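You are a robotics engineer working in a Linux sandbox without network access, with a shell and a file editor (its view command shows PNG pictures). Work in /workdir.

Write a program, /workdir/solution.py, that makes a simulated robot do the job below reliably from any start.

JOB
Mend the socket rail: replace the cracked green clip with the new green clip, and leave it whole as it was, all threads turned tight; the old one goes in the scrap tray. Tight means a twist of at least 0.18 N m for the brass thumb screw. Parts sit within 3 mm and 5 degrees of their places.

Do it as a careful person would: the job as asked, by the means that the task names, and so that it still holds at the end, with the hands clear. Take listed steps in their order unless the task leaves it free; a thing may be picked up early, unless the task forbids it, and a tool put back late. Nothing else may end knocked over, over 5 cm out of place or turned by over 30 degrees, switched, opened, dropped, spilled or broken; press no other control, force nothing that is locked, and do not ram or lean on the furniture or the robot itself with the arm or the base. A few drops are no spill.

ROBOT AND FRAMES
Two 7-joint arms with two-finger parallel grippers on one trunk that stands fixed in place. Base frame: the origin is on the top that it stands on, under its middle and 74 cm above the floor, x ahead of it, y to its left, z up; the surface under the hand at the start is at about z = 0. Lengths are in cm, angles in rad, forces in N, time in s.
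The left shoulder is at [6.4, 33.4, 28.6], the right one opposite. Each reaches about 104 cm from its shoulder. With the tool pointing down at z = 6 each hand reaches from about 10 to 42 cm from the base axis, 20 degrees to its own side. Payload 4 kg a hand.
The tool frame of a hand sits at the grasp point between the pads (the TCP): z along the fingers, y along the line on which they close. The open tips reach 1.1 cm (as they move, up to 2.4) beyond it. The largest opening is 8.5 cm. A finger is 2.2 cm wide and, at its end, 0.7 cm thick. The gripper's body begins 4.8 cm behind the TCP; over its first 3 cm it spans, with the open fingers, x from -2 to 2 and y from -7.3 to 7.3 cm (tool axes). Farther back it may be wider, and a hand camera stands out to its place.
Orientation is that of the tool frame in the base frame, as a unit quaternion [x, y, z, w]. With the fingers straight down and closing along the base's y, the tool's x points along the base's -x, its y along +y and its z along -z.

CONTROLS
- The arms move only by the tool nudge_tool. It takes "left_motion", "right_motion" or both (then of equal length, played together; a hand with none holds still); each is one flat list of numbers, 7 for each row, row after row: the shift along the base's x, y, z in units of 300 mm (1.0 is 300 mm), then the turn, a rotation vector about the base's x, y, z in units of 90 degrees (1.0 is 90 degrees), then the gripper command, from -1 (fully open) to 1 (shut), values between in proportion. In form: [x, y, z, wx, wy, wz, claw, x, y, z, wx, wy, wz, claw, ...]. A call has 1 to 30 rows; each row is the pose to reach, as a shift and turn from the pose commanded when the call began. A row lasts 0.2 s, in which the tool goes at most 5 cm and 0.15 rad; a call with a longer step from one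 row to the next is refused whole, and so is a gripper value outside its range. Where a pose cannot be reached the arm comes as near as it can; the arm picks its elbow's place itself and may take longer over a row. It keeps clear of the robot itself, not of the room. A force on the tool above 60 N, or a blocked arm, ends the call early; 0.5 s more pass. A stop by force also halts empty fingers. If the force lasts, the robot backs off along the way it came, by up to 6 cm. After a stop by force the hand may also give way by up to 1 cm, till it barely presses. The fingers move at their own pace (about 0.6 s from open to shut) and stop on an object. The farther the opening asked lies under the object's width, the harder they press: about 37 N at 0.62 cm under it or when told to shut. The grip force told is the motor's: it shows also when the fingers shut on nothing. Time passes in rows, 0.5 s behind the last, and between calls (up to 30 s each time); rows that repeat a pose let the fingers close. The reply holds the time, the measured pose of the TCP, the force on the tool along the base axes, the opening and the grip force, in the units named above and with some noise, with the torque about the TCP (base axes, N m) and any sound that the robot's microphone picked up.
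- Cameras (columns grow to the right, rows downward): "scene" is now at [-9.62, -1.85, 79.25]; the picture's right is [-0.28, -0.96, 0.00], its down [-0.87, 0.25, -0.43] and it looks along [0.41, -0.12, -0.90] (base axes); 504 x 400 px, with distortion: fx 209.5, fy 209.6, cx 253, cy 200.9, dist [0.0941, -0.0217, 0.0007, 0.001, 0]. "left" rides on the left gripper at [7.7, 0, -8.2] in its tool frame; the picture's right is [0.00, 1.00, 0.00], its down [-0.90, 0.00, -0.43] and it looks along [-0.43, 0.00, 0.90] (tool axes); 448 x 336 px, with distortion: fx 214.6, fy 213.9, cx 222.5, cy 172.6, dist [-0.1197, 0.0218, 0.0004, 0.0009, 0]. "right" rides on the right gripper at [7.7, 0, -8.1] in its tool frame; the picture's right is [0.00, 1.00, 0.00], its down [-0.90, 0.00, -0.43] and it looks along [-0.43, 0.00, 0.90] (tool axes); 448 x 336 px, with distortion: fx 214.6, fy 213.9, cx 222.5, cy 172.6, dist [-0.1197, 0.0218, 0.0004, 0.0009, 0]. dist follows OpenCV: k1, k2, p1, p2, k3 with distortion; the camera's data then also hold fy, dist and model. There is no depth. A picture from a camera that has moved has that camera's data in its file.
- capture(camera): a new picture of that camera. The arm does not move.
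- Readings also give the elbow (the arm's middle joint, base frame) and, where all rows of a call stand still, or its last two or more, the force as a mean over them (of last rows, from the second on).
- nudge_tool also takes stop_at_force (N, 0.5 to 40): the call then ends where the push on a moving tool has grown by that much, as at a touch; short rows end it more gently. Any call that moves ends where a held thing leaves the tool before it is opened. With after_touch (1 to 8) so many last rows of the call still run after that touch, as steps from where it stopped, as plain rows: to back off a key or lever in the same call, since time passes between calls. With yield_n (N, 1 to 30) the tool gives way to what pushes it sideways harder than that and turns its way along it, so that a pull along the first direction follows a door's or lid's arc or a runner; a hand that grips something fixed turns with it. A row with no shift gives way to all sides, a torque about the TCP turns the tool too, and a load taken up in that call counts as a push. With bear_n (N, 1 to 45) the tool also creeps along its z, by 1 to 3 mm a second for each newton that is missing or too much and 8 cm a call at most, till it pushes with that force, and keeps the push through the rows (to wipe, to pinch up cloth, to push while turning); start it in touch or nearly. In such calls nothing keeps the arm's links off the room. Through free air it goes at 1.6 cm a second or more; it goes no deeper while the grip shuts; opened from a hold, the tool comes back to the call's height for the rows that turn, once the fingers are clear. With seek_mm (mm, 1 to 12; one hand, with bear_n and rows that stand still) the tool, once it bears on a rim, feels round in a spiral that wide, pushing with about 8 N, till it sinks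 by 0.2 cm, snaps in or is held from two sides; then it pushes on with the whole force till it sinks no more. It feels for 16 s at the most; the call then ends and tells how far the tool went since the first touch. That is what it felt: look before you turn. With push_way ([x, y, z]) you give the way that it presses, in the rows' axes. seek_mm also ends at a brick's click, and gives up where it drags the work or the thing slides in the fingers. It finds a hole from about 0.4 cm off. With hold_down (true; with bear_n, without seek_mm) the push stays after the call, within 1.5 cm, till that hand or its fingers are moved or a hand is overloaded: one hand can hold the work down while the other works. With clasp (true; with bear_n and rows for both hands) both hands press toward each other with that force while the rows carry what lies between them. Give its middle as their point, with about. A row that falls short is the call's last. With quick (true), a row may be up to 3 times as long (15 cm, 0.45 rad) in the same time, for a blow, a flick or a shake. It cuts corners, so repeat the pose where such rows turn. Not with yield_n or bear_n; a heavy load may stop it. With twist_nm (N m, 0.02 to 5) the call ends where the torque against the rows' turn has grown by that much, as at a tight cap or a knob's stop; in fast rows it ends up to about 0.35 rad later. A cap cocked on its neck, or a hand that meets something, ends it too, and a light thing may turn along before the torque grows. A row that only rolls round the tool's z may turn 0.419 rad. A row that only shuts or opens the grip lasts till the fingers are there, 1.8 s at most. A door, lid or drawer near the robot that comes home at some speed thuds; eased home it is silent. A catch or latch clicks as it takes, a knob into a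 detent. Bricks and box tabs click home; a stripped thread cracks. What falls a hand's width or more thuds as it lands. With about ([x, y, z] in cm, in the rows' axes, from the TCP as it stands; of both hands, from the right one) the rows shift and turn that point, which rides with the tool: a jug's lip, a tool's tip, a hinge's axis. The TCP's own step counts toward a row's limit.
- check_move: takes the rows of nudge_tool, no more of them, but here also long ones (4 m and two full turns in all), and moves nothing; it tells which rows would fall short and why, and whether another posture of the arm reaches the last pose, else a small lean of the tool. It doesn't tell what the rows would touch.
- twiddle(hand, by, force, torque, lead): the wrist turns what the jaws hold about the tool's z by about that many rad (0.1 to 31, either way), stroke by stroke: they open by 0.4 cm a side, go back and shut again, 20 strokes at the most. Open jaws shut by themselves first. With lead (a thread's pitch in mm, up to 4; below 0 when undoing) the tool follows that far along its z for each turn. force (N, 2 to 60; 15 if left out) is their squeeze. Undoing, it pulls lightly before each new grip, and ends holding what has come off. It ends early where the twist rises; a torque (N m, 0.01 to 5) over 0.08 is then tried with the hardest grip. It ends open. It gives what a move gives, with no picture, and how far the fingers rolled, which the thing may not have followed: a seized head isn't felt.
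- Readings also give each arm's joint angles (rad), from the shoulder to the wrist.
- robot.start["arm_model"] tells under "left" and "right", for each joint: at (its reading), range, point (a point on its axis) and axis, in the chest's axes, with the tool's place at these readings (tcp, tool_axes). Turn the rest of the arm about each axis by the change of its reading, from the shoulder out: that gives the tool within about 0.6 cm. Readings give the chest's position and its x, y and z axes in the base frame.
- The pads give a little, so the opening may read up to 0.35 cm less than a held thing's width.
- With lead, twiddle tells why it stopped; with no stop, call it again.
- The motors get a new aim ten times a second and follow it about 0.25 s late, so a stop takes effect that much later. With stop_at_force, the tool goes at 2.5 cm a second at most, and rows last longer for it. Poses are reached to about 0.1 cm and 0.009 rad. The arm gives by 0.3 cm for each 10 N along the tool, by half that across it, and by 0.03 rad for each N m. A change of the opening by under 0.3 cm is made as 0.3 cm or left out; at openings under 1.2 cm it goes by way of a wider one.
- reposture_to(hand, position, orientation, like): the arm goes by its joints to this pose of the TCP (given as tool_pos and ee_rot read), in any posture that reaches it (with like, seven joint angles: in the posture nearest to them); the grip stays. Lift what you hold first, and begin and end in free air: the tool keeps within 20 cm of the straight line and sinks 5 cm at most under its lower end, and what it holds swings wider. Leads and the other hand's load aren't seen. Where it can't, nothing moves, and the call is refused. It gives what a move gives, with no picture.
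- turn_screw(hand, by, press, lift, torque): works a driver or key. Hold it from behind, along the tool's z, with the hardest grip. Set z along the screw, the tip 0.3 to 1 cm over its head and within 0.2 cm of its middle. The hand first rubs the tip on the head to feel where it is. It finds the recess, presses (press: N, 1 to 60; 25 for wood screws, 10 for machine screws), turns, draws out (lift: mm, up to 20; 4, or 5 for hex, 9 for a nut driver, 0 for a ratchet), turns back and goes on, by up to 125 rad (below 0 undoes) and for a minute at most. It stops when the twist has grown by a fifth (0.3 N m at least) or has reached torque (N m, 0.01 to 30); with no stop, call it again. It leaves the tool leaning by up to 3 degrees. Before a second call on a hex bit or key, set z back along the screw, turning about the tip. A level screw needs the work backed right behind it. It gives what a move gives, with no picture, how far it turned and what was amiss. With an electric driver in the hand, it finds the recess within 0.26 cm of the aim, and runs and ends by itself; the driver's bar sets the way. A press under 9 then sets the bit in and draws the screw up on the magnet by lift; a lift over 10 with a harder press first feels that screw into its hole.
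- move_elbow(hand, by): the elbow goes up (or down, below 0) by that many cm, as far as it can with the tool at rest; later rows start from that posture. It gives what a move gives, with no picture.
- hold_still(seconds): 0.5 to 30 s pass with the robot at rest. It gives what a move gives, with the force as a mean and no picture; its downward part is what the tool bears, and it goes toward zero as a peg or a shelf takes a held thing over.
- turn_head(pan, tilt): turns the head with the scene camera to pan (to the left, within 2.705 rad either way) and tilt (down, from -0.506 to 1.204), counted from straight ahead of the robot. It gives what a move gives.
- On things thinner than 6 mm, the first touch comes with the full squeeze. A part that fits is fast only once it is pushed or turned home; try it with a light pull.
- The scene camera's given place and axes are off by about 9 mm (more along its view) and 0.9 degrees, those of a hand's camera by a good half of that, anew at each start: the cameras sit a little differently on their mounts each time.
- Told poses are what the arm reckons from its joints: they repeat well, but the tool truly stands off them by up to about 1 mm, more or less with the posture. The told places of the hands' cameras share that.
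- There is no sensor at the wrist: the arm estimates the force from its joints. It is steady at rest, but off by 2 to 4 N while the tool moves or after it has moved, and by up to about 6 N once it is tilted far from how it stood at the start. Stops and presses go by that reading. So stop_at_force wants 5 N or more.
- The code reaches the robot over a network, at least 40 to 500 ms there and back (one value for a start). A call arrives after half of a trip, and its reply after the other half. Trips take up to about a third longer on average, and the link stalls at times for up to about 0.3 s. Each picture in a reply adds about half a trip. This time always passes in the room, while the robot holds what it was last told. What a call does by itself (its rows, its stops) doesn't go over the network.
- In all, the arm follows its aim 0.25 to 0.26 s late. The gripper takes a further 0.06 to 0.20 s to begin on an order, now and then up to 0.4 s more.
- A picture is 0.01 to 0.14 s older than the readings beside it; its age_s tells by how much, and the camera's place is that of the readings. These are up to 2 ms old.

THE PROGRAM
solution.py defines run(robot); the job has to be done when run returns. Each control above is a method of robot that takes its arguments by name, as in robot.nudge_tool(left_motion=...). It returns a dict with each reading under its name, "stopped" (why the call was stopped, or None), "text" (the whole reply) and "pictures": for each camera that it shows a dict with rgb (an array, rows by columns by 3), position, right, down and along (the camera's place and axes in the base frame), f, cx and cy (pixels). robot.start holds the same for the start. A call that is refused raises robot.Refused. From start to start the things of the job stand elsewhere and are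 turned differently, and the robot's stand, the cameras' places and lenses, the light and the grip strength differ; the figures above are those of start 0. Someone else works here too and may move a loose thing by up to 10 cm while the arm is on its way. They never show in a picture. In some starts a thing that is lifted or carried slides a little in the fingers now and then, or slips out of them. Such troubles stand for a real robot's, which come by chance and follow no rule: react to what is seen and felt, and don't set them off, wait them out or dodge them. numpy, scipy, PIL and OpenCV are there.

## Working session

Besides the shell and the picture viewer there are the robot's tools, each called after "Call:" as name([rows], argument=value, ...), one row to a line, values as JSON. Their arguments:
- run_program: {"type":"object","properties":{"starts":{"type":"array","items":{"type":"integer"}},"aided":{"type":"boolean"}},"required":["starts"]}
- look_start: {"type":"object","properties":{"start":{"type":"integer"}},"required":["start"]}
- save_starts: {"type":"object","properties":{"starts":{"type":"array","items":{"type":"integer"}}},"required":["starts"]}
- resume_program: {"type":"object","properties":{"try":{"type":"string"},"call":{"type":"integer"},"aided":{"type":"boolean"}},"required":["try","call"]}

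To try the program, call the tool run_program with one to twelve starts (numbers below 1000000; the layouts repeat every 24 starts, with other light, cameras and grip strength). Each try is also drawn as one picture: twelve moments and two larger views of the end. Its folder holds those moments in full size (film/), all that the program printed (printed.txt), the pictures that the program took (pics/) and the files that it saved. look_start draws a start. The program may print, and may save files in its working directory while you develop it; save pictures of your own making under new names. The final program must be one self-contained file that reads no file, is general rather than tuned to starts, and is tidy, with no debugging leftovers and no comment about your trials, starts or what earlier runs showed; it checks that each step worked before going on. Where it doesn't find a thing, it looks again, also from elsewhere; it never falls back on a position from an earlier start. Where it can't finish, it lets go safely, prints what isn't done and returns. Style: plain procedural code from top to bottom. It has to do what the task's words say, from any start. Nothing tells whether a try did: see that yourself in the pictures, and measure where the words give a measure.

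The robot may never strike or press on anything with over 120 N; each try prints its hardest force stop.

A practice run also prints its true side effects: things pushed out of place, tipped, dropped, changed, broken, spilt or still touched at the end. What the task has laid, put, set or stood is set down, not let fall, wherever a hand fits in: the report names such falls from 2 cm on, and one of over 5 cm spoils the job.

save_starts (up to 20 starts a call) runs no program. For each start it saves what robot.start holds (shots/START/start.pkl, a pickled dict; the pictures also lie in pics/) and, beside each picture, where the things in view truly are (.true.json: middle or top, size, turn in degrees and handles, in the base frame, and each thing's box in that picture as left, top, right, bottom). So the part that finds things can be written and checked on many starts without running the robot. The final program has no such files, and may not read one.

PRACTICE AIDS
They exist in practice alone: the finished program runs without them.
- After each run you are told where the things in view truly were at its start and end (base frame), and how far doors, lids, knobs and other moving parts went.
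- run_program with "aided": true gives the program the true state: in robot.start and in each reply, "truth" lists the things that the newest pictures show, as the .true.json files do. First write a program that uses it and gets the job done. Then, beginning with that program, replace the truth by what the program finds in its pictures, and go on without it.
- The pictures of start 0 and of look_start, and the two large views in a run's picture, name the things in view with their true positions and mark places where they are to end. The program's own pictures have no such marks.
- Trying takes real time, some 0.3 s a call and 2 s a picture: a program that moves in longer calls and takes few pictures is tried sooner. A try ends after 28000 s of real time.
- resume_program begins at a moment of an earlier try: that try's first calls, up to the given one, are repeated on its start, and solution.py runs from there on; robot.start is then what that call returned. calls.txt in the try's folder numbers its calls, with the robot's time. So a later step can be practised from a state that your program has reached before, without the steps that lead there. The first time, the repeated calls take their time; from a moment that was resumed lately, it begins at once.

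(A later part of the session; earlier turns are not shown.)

```bash
cd /workdir; cat src/c_motion.py; cat src/z_dev.py
```

```text
# ---------------------------------------------------------------- moving

def to_arm(hand, tools):
    """Tool poses as their arm sees them: the wrist's bearing and distance, the TCP's height, pitch, lean and roll."""
    x, y, _ = (tools[:, :3, 3] - WRIST * tools[:, :3, 2] - SHOULDER[hand]).T
    angles = Rotation.from_matrix((pose(yaw=-np.arctan2(y, x)) @ tools @ DOWN)[:, :3, :3]).as_euler('YXZ')
    return np.c_[np.arctan2(y, x), np.hypot(x, y), tools[:, 2, 3], angles]


def from_arm(hand, values):
    tools = pose(z=values[:, 2], yaw=values[:, 0])
    wrist = SHOULDER[hand][:2] + values[:, 1:2] * tools[:, :2, 0]
    tools[:, :3, :3] = tools[:, :3, :3] @ Rotation.from_euler('YXZ', values[:, 3:]).as_matrix() @ DOWN[:3, :3]
    tools[:, :2, 3] = wrist + WRIST * tools[:, :2, 2]
    return tools


def stretch(hand, tools):
    return norm(tools[:, :3, 3] - WRIST * tools[:, :3, 2] - SHOULDER[hand], axis=1)


def elbow_for(hand, tools):
    """Where the elbow is at these tool poses when it stands as high as it can."""
    x, y, z = (tools[:, :3, 3] - WRIST * tools[:, :3, 2] - SHOULDER[hand]).T
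    span = stretch(hand, tools)
    rise = np.arccos(np.clip((UPPER_ARM ** 2 + span ** 2 - FOREARM ** 2) / (2 * UPPER_ARM * span), -1, 1))
    return SHOULDER[hand] + UPPER_ARM * pose(yaw=np.arctan2(y, x), pitch=-rise - np.arcsin(z / span))[:, :3, 0]


def way_to(w, hand, tools):
    """How much work it is to get the hand to these poses, the other hand's making way included."""
    change = to_arm(hand, tools) - to_arm(hand, where(w, hand)[None])
    return abs(change) @ (0.2, 0.005, 0.005, 0.2, 0.2, 0.2) + (0 if w.parked[OTHER[hand]] else 0.7)


def room_around(w, points, fixed, ignore=None):
    """The distance from points to the nearest of the fixed solids and the things, save what `ignore` carries."""
    solids = [(solid.middle, solid) for solid in fixed]
    for name in w.on:
        if not rides(w, name, ignore):
            place = where(w, name)
            solids += [(place @ solid.middle, solid) for solid in SHAPES[name]]
    flat = np.ascontiguousarray(points.reshape(-1, 3).T)
    room = np.full(flat.shape[1], np.inf)
    for middle, solid in solids:
        beyond = np.maximum(abs(middle[:3, :3].T @ (flat - middle[:3, 3:])) - solid.half[:, None], 0)
        room = np.minimum(room, np.sqrt((beyond * beyond).sum(0)) - solid.skin)
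    return room.reshape(points.shape[:-1])


def hand_balls(opening):
    """The hand as balls in the tool frame: x, y, z, radius."""
    y, z = opening / 2, finger_reach(opening)
    side = np.array([(0.8, y + 0.35, z - 0.3, 0.35), (-0.8, y + 0.35, z - 0.3, 0.35), (0, y + 0.7, z - 1.6, 0.8),
                     (0, y + 0.7, z - 3, 0.9), (1.2, y + 0.6, z - 4.7, 0.9), (-1.2, y + 0.6, z - 4.7, 0.9),
                     (0, y + 2, z - 5.6, 1.4), (0, 5.2, -8, 1.8), (5.5, 2.5, -17, 3)])
    middle = [(0, 0, -10.5, 4.3), (0, 0, -15, 4.6), (0, 0, -20, 4.6), (0, 0, -25, 4.8), (7.7, 0, -9.5, 2.5),
              (6, 0, -12.5, 2.5)]
    return np.vstack([side, side * (1, -1, 1, 1), middle])


def load_balls(w, hand):
    """What the hand holds, as balls in the tool frame."""
    lattice = grid((-1, 0, 1), (-1, 0, 1), (-1, 1))
    points = [point for name in riders(w, hand) for solid in SHAPES[name]
              for point in apply(inv(where(w, hand)) @ where(w, name) @ solid.middle, lattice * solid.half)]
    return np.c_[np.reshape(points, (-1, 3)), np.zeros(len(points))]


def clearance(w, hand, tools, balls, ignore=None, alone=False):
    """For each tool pose, the room round the arm and the hand's balls; below 0 where it collides or can't reach."""
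    shoulder, span = SHOULDER[hand], stretch(hand, tools)
    bearing, _, _, _, lean, roll = to_arm(hand, tools).T
    wrist, elbow = tools[:, :3, 3] - WRIST * tools[:, :3, 2], elbow_for(hand, tools)
    elbow_ahead = np.sum((elbow - shoulder) * pose(yaw=bearing)[:, :3, 0], 1)
    result = np.min([3 * (span - 24.6), 3 * (72.9 - span), 30 * (2.85 - abs(bearing)), elbow_ahead - 1,
                     30 * (2.85 - abs(roll) - abs(lean)), np.sum((wrist - elbow) * tools[:, :3, 2], 1) + 12], 0)
    able = result > -8
    wrist, elbow, along = wrist[able, None], elbow[able, None], np.linspace(0, 1, 6)[:, None]
    points = np.concatenate([apply(tools[able], balls[:, :3]), wrist + along * (elbow - wrist),
                             elbow + along[1:4] * (shoulder - elbow)], 1)
    radii = np.r_[balls[:, 3], [6] * 9]
    fixed = TRUNK + [HEAD] + ([] if alone else arm_solids(w, OTHER[hand]))
    room = np.min([room_around(w, points, fixed, ignore or hand),
                   points[..., 2], (w.wall_offsets - points[..., :2] @ w.wall_normals.T).min(2)], 0)
    result[able] = np.minimum(result[able], (room - radii).min(1))
    return result


def follow(w, hand, tools, opening=None, **options):
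    """Send the tool through poses, one a row. False if the arm was stopped or fell short."""
    if opening is not None:
        w.jaws[hand] = opening
    for first in range(0, len(tools), 20):
        start, part = where(w, hand), np.asarray(tools)[first:first + 20]
        turns = Rotation.from_matrix(part[:, :3, :3] @ start[:3, :3].T).as_rotvec()
        rows = np.c_[(part[:, :3, 3] - start[:3, 3]) / 30, turns / (np.pi / 2),
                     np.full(len(part), 1 - 2 * w.jaws[hand] / WIDE_OPEN)]
        w.told = w.robot.nudge_tool(**{hand + '_motion': np.vstack([rows, rows[-1]]).ravel().tolist()}, **options)
        if w.told['stopped'] or not near(where(w, hand), part[-1], 0.6, 0.05):
            return False
    return True


def line(start, goal, step):
    distance, angle = apart(start, goal)
    share = np.linspace(0, 1, int(max(distance / step, angle / 0.12)) + 2)[1:, None]
    turn = Rotation.from_matrix(goal[:3, :3] @ start[:3, :3].T).as_rotvec()
    tools = pose(*(start[:3, 3] + share * (goal[:3, 3] - start[:3, 3])).T)
    tools[:, :3, :3] = Rotation.from_rotvec(share * turn).as_matrix() @ start[:3, :3]
    return tools


def glide(w, hand, goal, step=2.0, **options):
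    return follow(w, hand, line(where(w, hand), goal, step), **options)


def set_jaws(w, hand, opening):
    if opening != w.jaws[hand]:
        follow(w, hand, [where(w, hand)] * 3, opening)


def sweep(hand, keys, step):
    """Tool poses along the legs between key poses, which are given as the arm sees them, with a halt at each."""
    legs = [keys[:1]]
    for a, b in zip(keys, keys[1:]):
        rough = from_arm(hand, np.linspace(a, b, 6))
        distance, angle = apart(rough[1:], rough[:-1])
        count = 5 * max(distance.max() / step, angle.max() / min(0.13, 0.08 * step))
        if count > 0.02:
            legs += [np.linspace(a, b, int(count) + 2)[1:], [b]]
    return from_arm(hand, np.vstack(legs + [keys[-1]]))


def route(w, hand, start, goal, opening):
    """Key poses of a short and low free way from start to goal, or None. Legs are checked only as they are needed."""
    ends = np.array([start, goal])
    a, b = to_arm(hand, ends)
    balls = np.vstack([hand_balls(opening), load_balls(w, hand)])
    margin, height_cost = (1.0, 0.3) if riders(w, hand) else (1.5, 0.01)
    room = clearance(w, hand, ends, balls)
    if room[1] < -0.1:
        return None

    def free(tools):
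        gone = norm(tools[:, None, :2, 3] - ends[:, :2, 3], axis=2)
        wanted = (np.minimum(room / 2, room - 0.05) + gone * margin / 8).min(1)
        return clearance(w, hand, tools, balls) >= np.minimum(wanted, margin)

    chance = np.random.default_rng(0)
    keys = a + chance.random((500, 6)) * (b - a) + chance.normal(size=(500, 6)) * (0.25, 9, 0, 0.15, 0.1, 0.6)
    keys = np.r_[[a, b] * 11, keys * (1, 1, 0, 1, 1, 1)]
    lifts = np.resize(np.repeat((0, 1.2, 2.4, 4, 6, 8, 11, 15, 20, 26, 34), 2), len(keys))
    keys[:, 2] = np.maximum(keys[:, 2], min(a[2], b[2]) + lifts)
    keys = keys[free(from_arm(hand, keys)) & (keys[:, 1] > 15) & (abs(keys[:, 5]) < np.pi)]
    heights = keys[:, 2] - keys[:, 2].min()
    costs = norm((keys[:, None] - keys) * (40, 1, 1, 30, 30, 10), axis=2)
    costs = 5 + costs * (1 + height_cost * np.maximum(heights[:, None], heights))
    for _ in range(700):
        towards_goal = dijkstra(costs.T.copy(), indices=1, return_predecessors=True)[1]
        path = [0]
        while towards_goal[path[-1]] >= 0:
            path.append(towards_goal[path[-1]])
        blocked = [leg for leg in zip(path, path[1:]) if not free(sweep(hand, keys[[*leg]], 1.2)).all()]
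        if not blocked:
            return keys[path] if len(path) > 1 else None
        for leg in blocked:
            costs[leg] = np.inf
            costs[[*leg]] += 1
    return None


def travel(w, hand, goal, opening=None):
    """Take the hand, and what it holds, round everything to a pose. False if it didn't get there."""
    opening = opening or w.jaws[hand]
    if opening < w.jaws[hand] and where(w, hand)[2, 3] > 12:
        set_jaws(w, hand, opening)
    keys = route(w, hand, where(w, hand), goal, w.told[hand + '_gripper_width'])
    w.parked[hand] = False
    if keys is None:
        return False
    tools = sweep(hand, keys, 2.0 if riders(w, hand) else 4.0)
    for part in np.array_split(tools, len(tools) // 16 + 1):
        if not follow(w, hand, part):
            return False
        sag = elbow_for(hand, part)[-1] - w.told[hand + '_elbow']
        if norm(sag) > 9:
            w.told = w.robot.move_elbow(hand=hand, by=sag[2])
    set_jaws(w, hand, opening)
    return True


def park(w, hand):
    """Take a hand as far out of the other's way as the room allows."""
    if w.parked[hand]:
        return
    tools = from_arm(hand, grid(np.arange(-1.5, 1.6, 0.25), (26, 36), (16, 32), [0], [0], [0]))
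    work = np.vstack([corners(w, name)[:, :2] for name in ('board', 'tray', 'new') if name in w.on])
    swept = np.linspace(work, SHOULDER[OTHER[hand]][:2], 8).reshape(-1, 2)
    away = norm(tools[:, None, :2, 3] - swept, axis=2).min(1)
    room = clearance(w, hand, tools, hand_balls(WIDE_OPEN))
    merit = np.minimum(away, 32) / 4 + np.minimum(room, 3) / 4 - way_to(w, hand, tools)
    if not any(room[k] > 0.6 and travel(w, hand, tools[k]) for k in np.argsort(-merit)):
        raise RuntimeError(f'the {hand} hand finds no way to a resting place')
    w.parked[hand] = True


def visit(w, point, distance, hands=HANDS, skip=0):
    """Bring a hand's camera over a point on the table. Gives the hand, or None if no hand can look there."""
    yaw, pitch = grid(np.arange(12) * np.pi / 6, (-0.5, -0.25, 0, 0.25, 0.5, 0.75)).T
    tools = pose(*point[:2], 2, yaw, -pitch) @ DOWN @ pose(z=-distance)
    eyes = apply(tools, [(7.7, 0, -8.2)])
    sight = eyes + np.linspace(0, 0.85, 12)[:, None] * ((*point[:2], 2) - eyes)
    open_sight = np.minimum(room_around(w, sight, TRUNK).min(1), 3)
    options = []
    for hand in hands:
        room = np.clip(clearance(w, hand, tools, hand_balls(WIDE_OPEN), alone=True) - 0.6, 0, 4)
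        cramped = np.maximum(32 - stretch(hand, tools), 0) / 8
        cost = way_to(w, hand, tools) + abs(pitch - 0.25) + cramped - open_sight - room / 2
        options += [(cost[k], hand, k) for k in np.flatnonzero(room)]
    for _, hand, k in sorted(options)[skip:skip + 4]:
        park(w, OTHER[hand])
        if travel(w, hand, tools[k], WIDE_OPEN):
            return hand
    return None


# ================= DEV HOOKS (logging only) =================
import pickle, os, sys, traceback, time
_LOG = open('log.txt', 'w', buffering=1); _N = [0]; _T = {}; _W = [None]
_TN = {'board': 'socket rail board', 'cracked': 'cracked green clip', 'new': 'green clip', 'stop': 'end stop', 'screw': 'brass thumb screw',
       **{c: c + ' clip' for c in ('red', 'white', 'yellow', 'orange', 'blue')}, **{c + ' socket': c + '-banded socket' for c in SOCKETS}}
def _log(*a):
    print('%6.1f' % (_W[0].told['t'] if _W[0] else 0), *a, file=_LOG)
def _r(v, n=2):
    return np.round(np.asarray(v, float), n).tolist()
def _err(w, name):
    if name not in w.on: return ''
    P = where(w, name); rel = inv(where(w, 'board')) @ P if 'board' in w.on and name != 'board' else P
    s = 'at %s y%.1f' % (_r(rel[:3, 3]), np.degrees(yaw_of(rel))) + (' lean%.0f' % np.degrees(lean_of(P)) if lean_of(P) > .01 else '')
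    t = _T.get(_TN.get(name))
    if t:
        c = corners(w, name); m = P[:3, 3] + P[:3, 2] * max(x.corners[:, 2].max() for x in SHAPES[name]) / 2
        s += ' ERR %s dz %.2f dyaw %.1f tilt %s' % (_r(m[:2] - t['centre'][:2]), c[:, 2].min() - t['foot_top_z'][0], (np.degrees(yaw_of(P)) - t['yaw'] + 90) % 180 - 90, t['tilt'])
    return s
def _swing(told, h):
    T = where(SimpleNamespace(told=told), h); a = T[:3, 3] - WRIST * T[:3, 2] - SHOULDER[h]; a /= norm(a)
    e = np.array(told[h + '_elbow']) - SHOULDER[h]; s = np.cross([0, 0, 1], a); s /= norm(s)
    return np.degrees(np.arctan2(e @ s, e @ np.cross(a, s)))
class _Spy:
    def __init__(s, r): s.r = r; s.start = r.start; s.Refused = r.Refused; s.n = 0
    def __getattr__(s, k):
        def call(**a):
            out = getattr(s.r, k)(**a); s.n += 1
            if k == 'capture':
                t = out.get('truth') or []
                _T.clear(); _T.update({x['name']: x for x in (t.get('things', t) if isinstance(t, dict) else t)})
                s.pic = out['pictures'][a['camera']]
                return out
            h = a.get('hand') or ('left' if 'left_motion' in a else 'right')
            extra = [x for x in out['text'].split('\n') if not x.startswith(('left_', 'right_', 't:', 'chest', 'head', 'truth', 'left joints allow', 'right joints allow'))]
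            who = [f.name for f in traceback.extract_stack()[-7:-1] if f.name not in ('follow', 'wrapped', 'glide')][-2:]
            if h + '_tool_pos' in out:
                print('%6.1f' % out['t'], '   #%d' % s.n, k[:5], h[0], '/'.join(who), _r(out[h + '_tool_pos']), 'f', _r(out[h + '_ft_force'], 1), 'w', out[h + '_gripper_width'], out[h + '_grip_force'],
                  'sw%.0f' % _swing(out, h), 'q7 %.2f' % out[h + '_joint angles'][6], ('STOP ' + out['stopped']) if out['stopped'] else '', ('!! ' + str(extra)) if extra else '', file=_LOG)
            return out
        return call
def _wrap(name, before=None, after=None):
    f = globals().get(name)
    if f is None: return
    def wrapped(w, *a, **k):
        _W[0] = w
        if before: before(w, *a, **k)
        r = f(w, *a, **k)
        if after: after(r, w, *a, **k)
        return r
    globals()[name] = wrapped
def _state(w):
    d = {k: v for k, v in vars(w).items() if k != 'robot'}; d['told'] = {k: v for k, v in w.told.items() if k != 'pictures'}
    return d
def _cap(r, w, camera):
    _N[0] += 1; os.makedirs('v', exist_ok=True)
    pickle.dump(dict(w=_state(w), pic=dict(w.robot.pic), camera=camera, truth=dict(_T), call=w.robot.n), open('v/%03d.pkl' % _N[0], 'wb'))
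_wrap('capture', None, _cap)
def _extra(r, w, hand, opening):
    if w.told[hand + '_grip_force'] > 8: capture(w, hand); _log('  inhand v%d' % _N[0])
_wrap('set_jaws', None, _extra)
_SUP = []
_wrap('fit', None, lambda r, w, *a, **k: _SUP.append(round(float(r[1]), 2)))
_wrap('see', lambda *a, **k: _SUP.clear(), lambda r, w, view, name, *a, **k: _log('  see v%d' % _N[0], view.camera[0], name, 'ok' if r else 'MISS', _SUP, _err(w, name)))
_wrap('calibrate', None, lambda r, w, hand, *a: _log('calibrate', hand, r, _r(w.trim[hand][:3, 3]), _r(np.degrees(Rotation.from_matrix(w.trim[hand][:3, :3]).as_rotvec()))))
_wrap('route', None, lambda r, w, hand, *a: r is None and _log('NOROUTE', hand))
_wrap('follow', None, lambda r, w, hand, tools, *a, **k: (not r or apart(where(w, hand), tools[-1])[0] > .15) and _log('SHORT' if not r else 'off', _r(apart(where(w, hand), tools[-1]), 3)))
_wrap('approach', None, lambda r, w, name, *a, **k: _log('approach', name, r and (r.hand, round(np.degrees(yaw_of(r.grasp))), round(np.degrees(np.arcsin(r.grasp[2, 0]))))))
_wrap('holding', None, lambda r, w, grip: r or _log('NOTHELD', grip.name, w.told[grip.hand + '_gripper_width']))
for _n in ('search', 'carry', 'slide'):
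    _wrap(_n, lambda w, name, *a, _n=_n, **k: _log(_n.upper(), name))
def _step(title, f):
    def g(w):
        _W[0] = w; _log('STEP', title, 'call', w.robot.n); pickle.dump(_state(w), open('state%d.pkl' % w.robot.n, 'wb')); f(w)
    return title, g
STEPS = [_step(*s) for s in STEPS]
_run = run
def run(robot):
    try:
        if robot.start['t'] > 1:
            import glob
            for f in sorted(glob.glob('/workdir/runs/*/state*.pkl'))[::-1]:
                d = pickle.load(open(f, 'rb'))
                if abs(d['told']['t'] - robot.start['t']) < 8 and all(norm(np.subtract(d['told'][h + '_tool_pos'], robot.start[h + '_tool_pos'])) < .3 for h in HANDS): break
            else: print('no state'); return
            title = [l for l in open(os.path.dirname(f) + '/log.txt') if 'STEP' in l and l.split()[-1] == f.split('state')[-1][:-4]][0]
            k = [t in title for t, _ in STEPS].index(True); d.pop('told')
            STEPS[:k] = [('load', lambda w: vars(w).update(d))]
        _run(_Spy(robot))
    except Exception: print(traceback.format_exc()[-900:])
```

```bash
cd /workdir; cat src/b_vision.py; cat dev/ed.py; cat tw.sh; cat dev/dist.py
```

```text
# ---------------------------------------------------------------- seeing

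# A hue has four channels, each a mix of the logs of R, G and B, less the table's.
# A colour is a range (low, high, softness) in some of them.
RED, YELLOW, LIGHT, WARM = range(4)
CHANNELS = np.array([(1, -1, 0), (0, 1, -1), (1 / 3, 1 / 3, 1 / 3), (1.1, 0.1, -0.9)], np.float32)
COLOURS = {
    'wood': {RED: (0.12, 1, 0.16), YELLOW: (-0.25, 0.34, 0.2), LIGHT: (-3, 0.4, 0.3)},
    'green': {RED: (-2, -0.18, 0.2), YELLOW: (-0.2, 1.5, 0.2), LIGHT: (-3, 1, 0.3)},
    'blue': {RED: (-2, 0.1, 0.2), YELLOW: (-2.5, -0.2, 0.3), LIGHT: (-3, 1, 0.3)},
    'orange': {RED: (0.25, 2, 0.2), WARM: (0.42, 4, 0.4)},
    'brass': {RED: (-0.2, 0.62, 0.2), YELLOW: (0.4, 3.5, 0.3), LIGHT: (-3, 1, 0.3)},
    'grey': {RED: (-0.2, 0.4, 0.2), WARM: (-1.2, -0.27, 0.25)},
    'black': {RED: (-0.6, 0.4, 0.3), YELLOW: (-0.6, 0.4, 0.3), LIGHT: (-5, -0.85, 0.7)},
    'shade': {LIGHT: (-5, -1.6, 1)},
    'paper': {RED: (-0.1, 0.1, 0.1), YELLOW: (-0.2, -0.02, 0.09), LIGHT: (-0.7, 1.5, 0.3)},
    'steel': {RED: (-0.16, -0.015, 0.05), YELLOW: (-0.28, 0.02, 0.1), LIGHT: (-1.6, 1.5, 0.3)},
}
COLOUR_OF = {'board': 'wood', 'hole': 'shade', 'stop': 'grey', 'screw': 'brass', 'tray': 'steel', 'leaflet': 'paper',
             'blue': 'blue', 'orange': 'orange', 'cracked': 'green', 'new': 'green', 'green socket': 'green'}

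GLARE = 0.25  # pixels by which the bright surroundings eat into a dark thing

# The outline of a wide open finger and its links as the hand's camera sees it, in the tool frame.
FINGER = [[(-0.88, 4.17, -2.83), (-0.87, 4.17, 0.87), (1.06, 4.14, 0.85), (1.04, 5.03, 0.85), (0.72, 5.13, 0.46)],
          [(0.84, 5.53, -0.3), (0.92, 5.47, -2.26)],
          [(1.45, 5.15, -3.06), (1.45, 5.29, -3.17), (1.46, 5.42, -3.44)],
          [(0.98, 5.95, -3.3), (0.96, 6.59, -3.52)],
          [(1.52, 6.72, -3.67), (1.48, 6.87, -3.71), (1.42, 7.29, -4.07)]]


def new_view(w, camera, picture):
    eye = pose(*picture['position'])
    eye[:3, :3] = Rotation.from_matrix(np.c_[picture['right'], picture['down'], picture['along']]).as_matrix()
    rgb = np.asarray(picture['rgb'], np.float32)
    hue = np.log(cv2.GaussianBlur(rgb, (0, 0), 0.7) + 6) @ CHANNELS.T
    hue -= np.median(hue[hue[..., LIGHT] >= np.median(hue[..., LIGHT])], 0)
    return SimpleNamespace(camera=camera, eye=eye @ w.trim[camera], rgb=rgb, hue=hue,
                           focal=np.array([picture['f'], picture.get('fy', picture['f'])]),
                           centre=np.array([picture['cx'], picture['cy']]), dist=picture.get('dist', [0] * 5))


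def capture(w, camera):
    return new_view(w, camera, w.robot.capture(camera=camera)['pictures'][camera])


def project(view, points):
    local = (points - view.eye[:3, 3]) @ view.eye[:3, :3]
    depth = np.maximum(local[..., 2], 0.5 * np.hypot(local[..., 0], local[..., 1]) + 1e-6)
    x, y = local[..., 0] / depth, local[..., 1] / depth
    k1, k2, p1, p2, k3 = view.dist
    r2 = x * x + y * y
    gain = 1 + r2 * (k1 + r2 * (k2 + r2 * k3)) + 2 * (p1 * y + p2 * x)
    return np.stack([x * gain + p2 * r2, y * gain + p1 * r2], -1) * view.focal + view.centre


def sample(image, pixels, outside=0.0):
    return map_coordinates(image, [pixels[..., 1], pixels[..., 0]], order=1, cval=outside)


def tint(view, colour):
    """For each pixel, from 0 to 1, how much it has that colour."""
    inside = [np.minimum(view.hue[..., channel] - low, high - view.hue[..., channel]) / softness
              for channel, (low, high, softness) in COLOURS[colour].items()]
    return np.clip(np.min(inside, 0) + 0.5, 0, 1)


def paint(view, clouds, grow=0):
    """The pixels that the convex hulls of these clouds of points cover."""
    mask = np.zeros(view.rgb.shape[:2], np.float32)
    for points in clouds:
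        ahead = points[(points - view.eye[:3, 3]) @ view.eye[:3, 2] > 0.5]
        if len(ahead) > 2:
            cv2.fillConvexPoly(mask, cv2.convexHull(np.round(project(view, ahead)).astype(np.int32)), 1)
    return cv2.dilate(mask, np.ones((2 * grow + 1,) * 2))


def clouds_of(name, place):
    return [apply(place, solid.corners) for solid in SHAPES[name]]


def hidden(w, view, name):
    """The pixels that tell nothing about a thing, because the robot or other things fill them."""
    solids = TRUNK + [solid for hand in HANDS if hand != view.camera for solid in arm_solids(w, hand)]
    ball = grid(*[(-1, -0.4, 0.4, 1)] * 3)
    ball *= 0.85 / norm(ball, axis=1)[:, None]
    clouds = [(solid.corners[:, None] + solid.skin * ball).reshape(-1, 3) for solid in solids]
    if view.camera in HANDS:
        y = w.told[view.camera + '_gripper_width'] / 2
        z = finger_reach(2 * y)
        pad = np.vstack([grid((-1.1, 1.1), (y, y + 0.8), (z, z - 5)), grid((-0.7, 0.7), [y + 1.4], (z - 1, z - 5))])
        links = np.vstack([grid((-1.9, 1.9), (y - 0.1, y + 3), [z - 4.2]), grid((-1.9, 1.9), (0.6, 7), [-7.5])])
        palm = grid((-2.8, 2.8), (0, 4), (-5.2, -7.5))
        clouds += [apply(where(w, view.camera), part * (1, side, 1))
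                   for part in (pad, links, palm) for side in (-1, 1)]
    for other in w.on:
        if not rides(w, name, other) and other not in ('board', 'hole') and (other, name) != ('tray', 'cracked'):
            clouds += clouds_of(other, where(w, other))
    return paint(view, clouds, grow=3)


def spot(w, view, name, around, spread):
    """Coarse search: the pose within `spread` of `around` at which a thing best covers its colour, or None."""
    solid = SHAPES[name][0]
    margin = np.clip(solid.half[1] / 3, 0.7, 1.0)
    ring = grid(*[np.linspace(-1, 1, 9)] * 2, [0])
    ring = ring[abs(ring).max(1) == 1]
    colour = cv2.morphologyEx(tint(view, COLOUR_OF[name]), cv2.MORPH_CLOSE, np.ones((5, 5)))
    evidence = (colour - 0.5) * (1 - hidden(w, view, name))

    def along_ring(size):
        return sample(evidence, project(view, apply(places @ solid.middle, ring * size)))

    steps = np.arange(-spread, spread, 1.5 * margin)
    seeds = grid(steps, steps)
    seeds = seeds[norm(seeds, axis=1) < spread] + around[:2, 3]
    places = pose(*seeds.T, around[2, 3])
    filled = np.maximum(along_ring(0.6 * solid.half[1]), 0).mean(1)
    order = np.argsort(along_ring(1.4 * solid.half[0]).mean(1) / 2 - filled)
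    seeds = seeds[order[filled[order] > 0.12][:1500]]
    if len(seeds) == 0:
        return None
    turn = 1.5 * margin / solid.half[0]
    yaws = yaw_of(around) + np.arange(-np.pi / 2, np.pi / 2, turn)
    guesses = np.c_[np.repeat(seeds, len(yaws), 0), np.tile(yaws, len(seeds))]
    for scale in (0.7, 0.5, 0.3, 0.15, 0):
        places = pose(guesses[:, 0], guesses[:, 1], around[2, 3], guesses[:, 2])
        score = np.mean(along_ring(solid.half - margin) - along_ring(solid.half + margin), 1)
        best = np.argsort(-score)[:12]
        guesses = (guesses[best, None] + grid(*[(-1, 0, 1)] * 3) * scale * (margin, margin, turn)).reshape(-1, 3)
    return places[best[0]] if score[best[0]] > 0.27 else None


def trace(line, step):
    """Points along a polyline, each with a second point just ahead of it."""
    run = np.r_[0, np.cumsum(norm(np.diff(line, axis=0), axis=1))]
    at = np.arange(step / 2, run[-1] - 0.02, step)[:, None] + (0, 0.01)
    return np.stack([np.interp(at, run, axis) for axis in np.transpose(line)], -1)


def outline(w, view, name, place):
    """The silhouette of a thing at a pose, anticlockwise in the picture, in the thing's own frame."""
    solid = SHAPES[name][0]
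    rays = apply(place, solid.corners) - view.eye[:3, 3]
    ring = ConvexHull(rays[:, :2] / -rays[:, 2:]).vertices
    points = trace(solid.corners[np.r_[ring, ring[0]]], 0.07 * np.sqrt(solid.half[0]))
    if name in CLIPS and engaged(w, name):
        points[(abs(points[:, 0, 1]) < 1) & (points[:, 0, 2] < RAIL_TOP), :, 2] = RAIL_TOP
    return points


def edges(view, colour, blind, points, radius):
    """Where the colour ends, within `radius` pixels of each traced point: pixels, normals, in view, found."""
    pixels = project(view, points)
    along = pixels[:, 1] - pixels[:, 0]
    normals = np.c_[-along[:, 1], along[:, 0]] / (norm(along, axis=1)[:, None] + 1e-9)
    steps = np.arange(-radius - 3, radius + 3.01, 0.25)
    strips = pixels[:, :1] + normals[:, None] * steps[:, None]
    share = sample(colour, strips)
    rgb = np.stack([sample(view.rgb[..., k], strips) for k in range(3)], -1)
    covered = sample(blind, strips, 1) > 0
    fall = (share[:, :-20] - share[:, 20:]) * ~covered[:, 10:-10]
    slope = norm(rgb[:, 14:-6] - rgb[:, 6:-14], axis=2)
    peak = np.argmax(fall ** 5 * slope, 1)
    window = abs(np.arange(fall.shape[1]) - peak[:, None]) <= 8
    peak = np.argmax(slope * window, 1)
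    weight = slope ** 4 * (abs(np.arange(fall.shape[1]) - peak[:, None]) <= 4) + 1e-9
    offset = weight @ steps[10:-10] / weight.sum(1) + GLARE
    found = np.max(fall * window, 1) > 0.3
    return pixels[:, 0] + normals * offset[:, None], normals, ~covered[:, len(steps) // 2], found


def align(view, colour, blind, trace_at, guess, axes, doubt, radii):
    """Fit an outline to the picture. `doubt` is how far the pose may be off, as pose() values in `axes`.

    Gives the pose, the share of the outline in view that lies on an edge, and the share of it that is in view.
    """
    free = np.flatnonzero(doubt)
    scales = np.diag(doubt)[free]
    relative = inv(axes) @ guess
    shift = np.zeros(len(free))

    def placed(values):
        return axes @ pose(*(values @ scales)) @ relative

    def misfit(values):
        return np.sum((project(view, apply(placed(values), points[:, 0])) - pixels) * normals, 1)

    for radius in radii:
        points = trace_at(placed(shift))
        pixels, normals, shown, found = edges(view, colour, blind, apply(placed(shift), points), radius)
        shift = least_squares(lambda values: np.r_[misfit(values)[found & shown], np.tile(values, 9) * 0.2], shift,
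                              loss='cauchy', f_scale=radius / 3, max_nfev=12).x
    matched = found & shown & (abs(misfit(shift)) < 1.5)
    return placed(shift), matched.sum() / max(shown.sum(), 20), shown.mean()


def fit(w, view, name, guess, doubt=0.5):
    """Fine search: the pose of a resting thing near `guess`, and from 0 to 1 how well the picture bears it out."""
    first = np.clip(round(1.5 * doubt * view.focal[0] / norm(guess[:3, 3] - view.eye[:3, 3])), 4, 30)
    freedom = (1, 0.3, 0, 0, 0, 0) if engaged(w, name) else (1, 1, 0, 0.5 / SHAPES[name][0].half[0], 0, 0)
    place, support, _ = align(view, tint(view, COLOUR_OF[name]), hidden(w, view, name),
                              lambda at: outline(w, view, name, at), guess, pose(*guess[:3, 3], yaw_of(guess)),
                              doubt * np.array(freedom), (first, first // 2 + 1, 3, 2))
    return place, support


def calibrate(w, hand, views):
    """Find how a hand's camera really sits from the outline of the open fingers, which all its views share."""
    view = SimpleNamespace(**vars(views[-1]))
    view.rgb = np.mean([each.rgb for each in views], 0)
    view.hue = np.mean([each.hue for each in views], 0)
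    lines = [np.array(line)[::-side] * (1, side, 1) for line in FINGER for side in (1, -1)]
    points = np.vstack([trace(line, 0.04)[2:-2] for line in lines])
    tool, black = where(w, hand), tint(view, 'black')
    seen, support, _ = align(view, black, 0 * black, lambda at: points, tool, view.eye,
                             (0.4, 0.4, 0.6, 0.01, 0.01, 0.01), (24, 18, 12, 8, 4, 2, 2))
    if support > 0.85:
        w.trim[hand] = inv(view.eye) @ tool @ inv(seen) @ view.eye
    return support > 0.85
def sub(f,*pairs):
    f='/workdir/src/'+[n for n in __import__('os').listdir('/workdir/src') if n.startswith(f)][0];s=open(f).read()
    for a,b in zip(pairs[::2],pairs[1::2]):
        assert s.count(a)==1,(s.count(a),a);s=s.replace(a,b)
    open(f,'w').write(s)
def redef(f,name,text):
    import re
    f='/workdir/src/'+[n for n in __import__('os').listdir('/workdir/src') if n.startswith(f)][0];s=open(f).read()
    m=re.search(r'^def '+name+r'\(.*?(?=\n\n\n|\Z)',s,re.S|re.M);assert m,name
    rest=s[m.end():]
    s=s[:m.start()]+text.strip('\n')+(rest or '\n') if text else s[:m.start()-3]+(rest or '\n');open(f,'w').write(s)
# compact twiddle history
for d in "$@"; do echo -n "$d: "; grep 'twidd\|unscrew \[\|STEP tighten' runs/${d/_/_start}/log.txt | python -c "
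import sys,re
for l in sys.stdin:
    if 'STEP' in l: print('||',end=' ');continue
    m=re.search(r'rolled: ([-\d.]+)',l)
    if m: print('%.1f'%float(m[1])+('OFF' if 'come off' in l else 'T' if 'rose to' in l else 'HARD' if 'too hard' in l else '?' if 'STOP' in l else ''),end=' ')
    else: print('pull(%s)'%re.search(r'f \[.*?, .*?, (.*?)\]',l)[1],end=' ')
print()"; done
# disturbances seen in truth: in-hand slides and moved things
exec(open('/workdir/dev/env.py').read())
TN={'board': 'socket rail board', 'cracked': 'cracked green clip', 'new': 'green clip', 'stop': 'end stop', 'screw': 'brass thumb screw','blue':'blue clip','orange':'orange clip','green socket':'green-banded socket'}
for run in [r for a in sys.argv[1:] for r in sorted(glob.glob('/workdir/runs/'+(a.replace('_','_start') if '_' in a else a+'_*')))]:
    out=[];last={};prev={}
    for f in sorted(glob.glob(run+'/v/*.pkl')):
        d=pickle.load(open(f,'rb'));w=SimpleNamespace(**d['w']);n=int(f[-7:-4])
        for k,tn in TN.items():
            t=d['truth'].get(tn)
            if not t: continue
            c=np.array(t['centre']);h=w.on.get(k)
            gr=[x for x in HANDS if w.told[x+'_grip_force']>8 and norm(where(w,x)[:2,3]-c[:2])<1.8]
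            if gr or h in HANDS:
                T=where(w,(gr or [h])[0]);rel=np.r_[(inv(T)@np.r_[c,1])[:3],t['tilt']]
                if k in prev and (norm(rel[:3]-prev[k][:3])>.22 or abs(rel[3]-prev[k][3])>2) and k!='screw' and (h in HANDS): out.append(f'slide {k} v{n} {prev[k].round(1)}->{rel.round(1)}')
                prev[k]=rel;last.pop(k,None)
            else:
                prev.pop(k,None)
                if k in last and norm(last[k]-c)>1 and k not in('screw','green socket') and not(k=='stop' and norm(last[k]-c)<3.5): out.append(f'MOVED {k} v{n} {last[k]}->{c}')
                last[k]=c
    print(run[14:],*out,sep='\n   ')
```

```bash
cd /workdir; sed -n '/STEP undo/,$p' runs/019_start6/log.txt | cut -c1-260 | head -40; echo; sed -n '/STEP undo/,$p' runs/019_start17/log.txt | cut -c1-260 | head -40
```

```text
  53.0 STEP undo the thumb screw call 29
  56.6    #30 nudge l <genexpr>/travel [24.97, 15.28, 16.01] f [-0.4, -0.9, 0.0] w 8.53 0.2 sw-3 q7 0.11  
  58.5    #31 nudge r travel/set_jaws [8.62, -68.9, 15.98] f [2.6, 1.0, 0.7] w 3.88 0.1 sw8 q7 0.21  
  61.1    #32 nudge r approach/travel [31.28, -51.59, 14.0] f [1.2, -1.0, -1.3] w 3.88 0.0 sw1 q7 0.19  
  63.5    #33 nudge r approach/travel [33.91, -32.67, 12.42] f [2.0, -0.5, 0.1] w 3.88 0.1 sw-4 q7 0.14  
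  63.5   see v10 r board ok [0.77] at [27.88, -26.65, 0.0] y-45.8 ERR [-0.02, 0.05] dz 0.00 dyaw 0.2 tilt 0
  63.5   see v10 r screw ok [1.0] at [8.57, 0.03, 1.6] y0.3 ERR [0.08, 0.03] dz 0.00 dyaw 0.5 tilt 0
  64.8    #35 nudge r take/approach [33.94, -32.79, 12.43] f [0.4, -0.7, -0.1] w 3.88 0.1 sw-4 q7 0.17  
  68.0    #36 nudge r take/approach [33.85, -32.73, 6.47] f [1.2, -0.6, 0.2] w 3.88 0.1 sw-5 q7 0.07  
  68.0 approach screw ('right', 60, 0)
  69.9    #37 nudge r take/set_jaws [33.87, -32.76, 6.49] f [1.8, -0.5, 0.9] w 2.64 35.4 sw-5 q7 0.07  
  69.9   inhand v11
  80.2    #39 twidd r unscrew/twiddle [33.8, -32.72, 6.52] f [1.6, -0.1, -0.4] w 3.88 0.1 sw-20 q7 1.45  !! ['fingers rolled: -2.007', 'strokes: 2']
 151.6    #40 twidd r unscrew/twiddle [33.76, -32.81, 6.88] f [1.1, -0.7, -0.5] w 3.88 0.1 sw-42 q7 2.85  !! ['fingers rolled: -14.312', 'strokes: 6']
 153.2    #41 nudge r unscrew/set_jaws [33.76, -32.81, 6.89] f [1.3, -0.7, -0.8] w 2.64 28.9 sw-42 q7 2.85  
 153.2   inhand v12
 155.4    #43 nudge r undo_screw/unscrew [33.73, -32.75, 7.24] f [-1.5, 1.3, -8.3] w 2.64 28.9 sw-41 q7 2.84  
 155.4 off [0.201, 0.011]
 157.0    #44 nudge r undo_screw/unscrew [33.81, -32.83, 6.92] f [-0.5, -0.1, -7.4] w 2.64 29.7 sw-42 q7 2.86  
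 180.9    #45 twidd r unscrew/twiddle [33.82, -32.83, 6.92] f [0.1, -0.4, -1.0] w 3.88 0.1 sw-41 q7 2.76  !! ['fingers rolled: -2.007', 'strokes: 2']
 251.3    #46 twidd r unscrew/twiddle [33.77, -32.88, 7.22] f [0.2, 1.2, -0.6] w 3.91 0.0 sw-42 q7 2.92  !! ['fingers rolled: -12.741', 'strokes: 5']
 253.2    #47 nudge r unscrew/set_jaws [33.77, -32.88, 7.22] f [0.3, 1.2, -0.5] w 2.64 29.5 sw-42 q7 2.92  
 253.2   inhand v13
 255.4    #49 nudge r undo_screw/unscrew [33.74, -32.83, 7.6] f [-1.3, 0.7, -9.1] w 2.64 29.0 sw-44 q7 2.89  
 255.4 off [0.18, 0.007]
 257.0    #50 nudge r undo_screw/unscrew [33.81, -32.89, 7.25] f [0.1, -0.4, -6.6] w 2.64 28.8 sw-44 q7 2.90  
 281.4    #51 twidd r unscrew/twiddle [33.8, -32.87, 7.38] f [0.9, -0.3, 0.5] w 3.91 0.1 sw-43 q7 2.81  !! ['fingers rolled: -2.007', 'strokes: 2']
 300.6    #52 twidd r unscrew/twiddle [33.77, -32.86, 7.89] f [0.6, -0.1, -3.0] w 2.64 36.0 sw-48 q7 2.94 STOP it has come off its thread and is still held !! ['fingers rolled: -3.316', 'strokes: 2', 'stopped: it has come off its thread and is still held']
 301.7    #53 nudge r undo_screw/push_screw [33.8, -32.92, 7.4] f [1.0, -0.8, 1.3] w 2.64 35.8 sw-48 q7 2.93  
 303.5    #54 nudge r undo_screw/push_screw [34.75, -33.8, 7.39] f [2.1, -1.9, -0.8] w 2.64 35.1 sw-49 q7 2.98 STOP stopped in row 6 (right hand): the force on the tool changed by as much as was asked; the commanded pose now lies on the row's line, as far alon
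 303.5 SHORT [1.642, 0.004]
 307.9    #55 nudge r undo_screw/push_screw [35.26, -34.28, 7.37] f [-11.6, 12.4, 16.8] w 2.64 35.4 sw-49 q7 3.02  
 307.9 SHORT [1.038, 0.014]
 309.9    #56 nudge r withdraw/set_jaws [35.26, -34.29, 7.37] f [-0.9, 1.0, 0.2] w 3.91 0.1 sw-49 q7 3.02  
 311.8    #57 nudge r leave_screw/withdraw [35.73, -34.96, 12.93] f [1.0, 1.3, -2.1] w 3.91 0.0 sw-60 q7 3.07  
 311.8 SHORT [0.877, 0.009]
 316.6    #58 nudge r undo_screw/leave_screw [35.73, -34.97, 12.89] f [0.0, 0.2, -1.9] w 3.91 0.1 sw-25 q7 1.17  
 318.4    #59 nudge r undo_screw/leave_screw [35.73, -34.98, 12.95] f [0.5, -0.2, -0.7] w 3.91 0.1 sw-18 q7 0.69  
 318.4 SEARCH board
 321.4    #60 nudge r visit/travel [36.14, -21.96, 19.58] f [1.2, 0.3, -0.5] w 3.91 0.0 sw-22 q7 -0.20  

  57.6 STEP undo the thumb screw call 28
  60.1    #29 nudge l travel/set_jaws [1.2, -13.14, 13.64] f [-0.1, -1.3, -1.0] w 3.86 0.1 sw12 q7 2.10  
  64.2    #30 nudge l approach/travel [35.87, -27.97, 12.39] f [0.7, -0.8, -0.3] w 3.86 0.0 sw9 q7 2.23  
  64.2   see v10 l board ok [1.0] at [27.39, -26.19, 0.0] y-13.8 ERR [-0.21, 0.01] dz 0.00 dyaw 0.2 tilt 0
  64.2   see v10 l screw ok [1.0] at [8.47, 0.01, 1.6] y0.8 ERR [-0.19, -0.01] dz 0.00 dyaw 1.0 tilt 0
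  65.8    #32 nudge l take/approach [35.58, -28.22, 12.44] f [0.6, 0.4, 0.1] w 3.86 0.1 sw9 q7 2.22  
  69.5    #33 nudge l take/approach [35.64, -28.23, 6.47] f [-0.1, -1.7, 0.5] w 3.86 0.0 sw7 q7 2.21  
  69.5 approach screw ('left', 180, 0)
  71.4    #34 nudge l take/set_jaws [35.65, -28.22, 6.52] f [0.3, -0.3, 1.0] w 2.65 27.1 sw7 q7 2.21  
  71.4   inhand v11
  82.4    #36 twidd l unscrew/twiddle [35.87, -28.43, 6.52] f [-1.0, 0.4, 0.2] w 3.86 0.1 sw-10 q7 0.34  !! ['fingers rolled: -2.007', 'strokes: 2']
 159.8    #37 twidd l unscrew/twiddle [35.83, -28.32, 6.83] f [0.5, -1.3, 0.3] w 3.86 0.1 sw-23 q7 -2.88  !! ['fingers rolled: -15.882', 'strokes: 6']
 161.8    #38 nudge l unscrew/set_jaws [35.83, -28.32, 6.84] f [0.5, -1.3, 0.5] w 2.65 27.3 sw-23 q7 -2.88  
 161.8   inhand v12
 164.4    #40 nudge l undo_screw/unscrew [35.78, -28.32, 7.1] f [0.7, -0.5, -7.4] w 2.65 27.0 sw-23 q7 -2.89  
 164.4 off [0.284, 0.005]
 166.0    #41 nudge l undo_screw/unscrew [35.86, -28.26, 6.95] f [0.7, 0.0, -6.7] w 2.65 27.4 sw-24 q7 -2.89  
 194.9    #42 twidd l unscrew/twiddle [35.91, -28.21, 6.96] f [0.5, -1.1, -0.1] w 3.86 0.0 sw-11 q7 -1.81  !! ['fingers rolled: -2.007', 'strokes: 3']
 266.9    #43 twidd l unscrew/twiddle [35.82, -28.29, 7.3] f [0.4, -1.2, 1.6] w 3.94 0.1 sw-17 q7 -2.81  !! ['fingers rolled: -13.614', 'strokes: 5']
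 268.6    #44 nudge l unscrew/set_jaws [35.82, -28.29, 7.31] f [0.3, -1.2, 1.9] w 2.65 27.2 sw-17 q7 -2.81  
 268.6   inhand v13
 271.2    #46 nudge l undo_screw/unscrew [35.87, -28.25, 7.88] f [0.5, -0.6, -1.3] w 2.65 28.0 sw-17 q7 -2.81  
 272.5    #47 nudge l undo_screw/push_screw [35.86, -28.29, 7.3] f [1.1, -0.9, 0.6] w 2.65 27.5 sw-17 q7 -2.81  
 274.1    #48 nudge l undo_screw/push_screw [36.48, -28.49, 7.31] f [3.7, -3.4, -0.9] w 2.65 26.9 sw-18 q7 -2.81 STOP stopped in row 5 (left hand): the force on the tool changed by as much as was asked; the commanded pose now lies on the row's line, as far alo
 274.1 SHORT [2.288, 0.011]
 279.1    #49 nudge l undo_screw/push_screw [37.48, -28.88, 7.3] f [-10.7, 3.7, 5.4] w 2.65 27.1 sw-17 q7 -2.82  
 279.1 SHORT [1.291, 0.015]
 281.5    #50 nudge l withdraw/set_jaws [37.47, -28.88, 7.3] f [-0.9, -0.6, -0.3] w 3.94 0.0 sw-17 q7 -2.82  
 283.5    #51 nudge l leave_screw/withdraw [38.2, -28.81, 13.01] f [1.2, -1.5, -0.6] w 3.94 0.1 sw-17 q7 -2.84  
 283.5 SHORT [0.733, 0.021]
 288.5    #52 nudge l undo_screw/leave_screw [38.2, -28.77, 13.02] f [-0.4, -0.7, -0.9] w 3.94 0.1 sw-0 q7 -0.67  
 290.4    #53 nudge l undo_screw/leave_screw [38.22, -28.83, 13.01] f [0.4, -1.4, -0.1] w 3.94 0.0 sw4 q7 -0.11  
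 290.4 SEARCH board
 293.5    #54 nudge l visit/travel [35.53, -22.59, 16.51] f [1.2, -2.6, -1.3] w 3.94 0.0 sw-1 q7 -0.93  
 296.5    #55 nudge l visit/travel [32.3, -17.97, 19.56] f [0.8, -2.3, -2.3] w 3.94 0.1 sw-4 q7 -1.49  
 298.4    #56 nudge l travel/set_jaws [32.3, -17.97, 19.53] f [0.8, -2.3, -2.3] w 8.5 0.1 sw-4 q7 -1.49  
 298.4   see v14 l board ok [0.98] at [29.18, -26.77, 0.0] y-13.8 ERR [-0.02, 0.03] dz 0.00 dyaw 0.2 tilt 0
 300.8    #58 nudge l visit/travel [33.45, -19.23, 17.77] f [-0.2, -1.5, -1.3] w 8.5 0.0 sw-4 q7 -1.48  
 300.8   see v15 l board ok [0.99] at [29.16, -26.8, 0.0] y-13.8 ERR [-0.04, 0.0] dz 0.00 dyaw 0.2 tilt 0
 300.8   see v15 l stop ok [0.17, 0.7, 0.39] at [7.36, 0.14, 2.2] y-0.3 ERR [-0.06, 0.08] dz 0.00 dyaw -0.1 tilt 0
```

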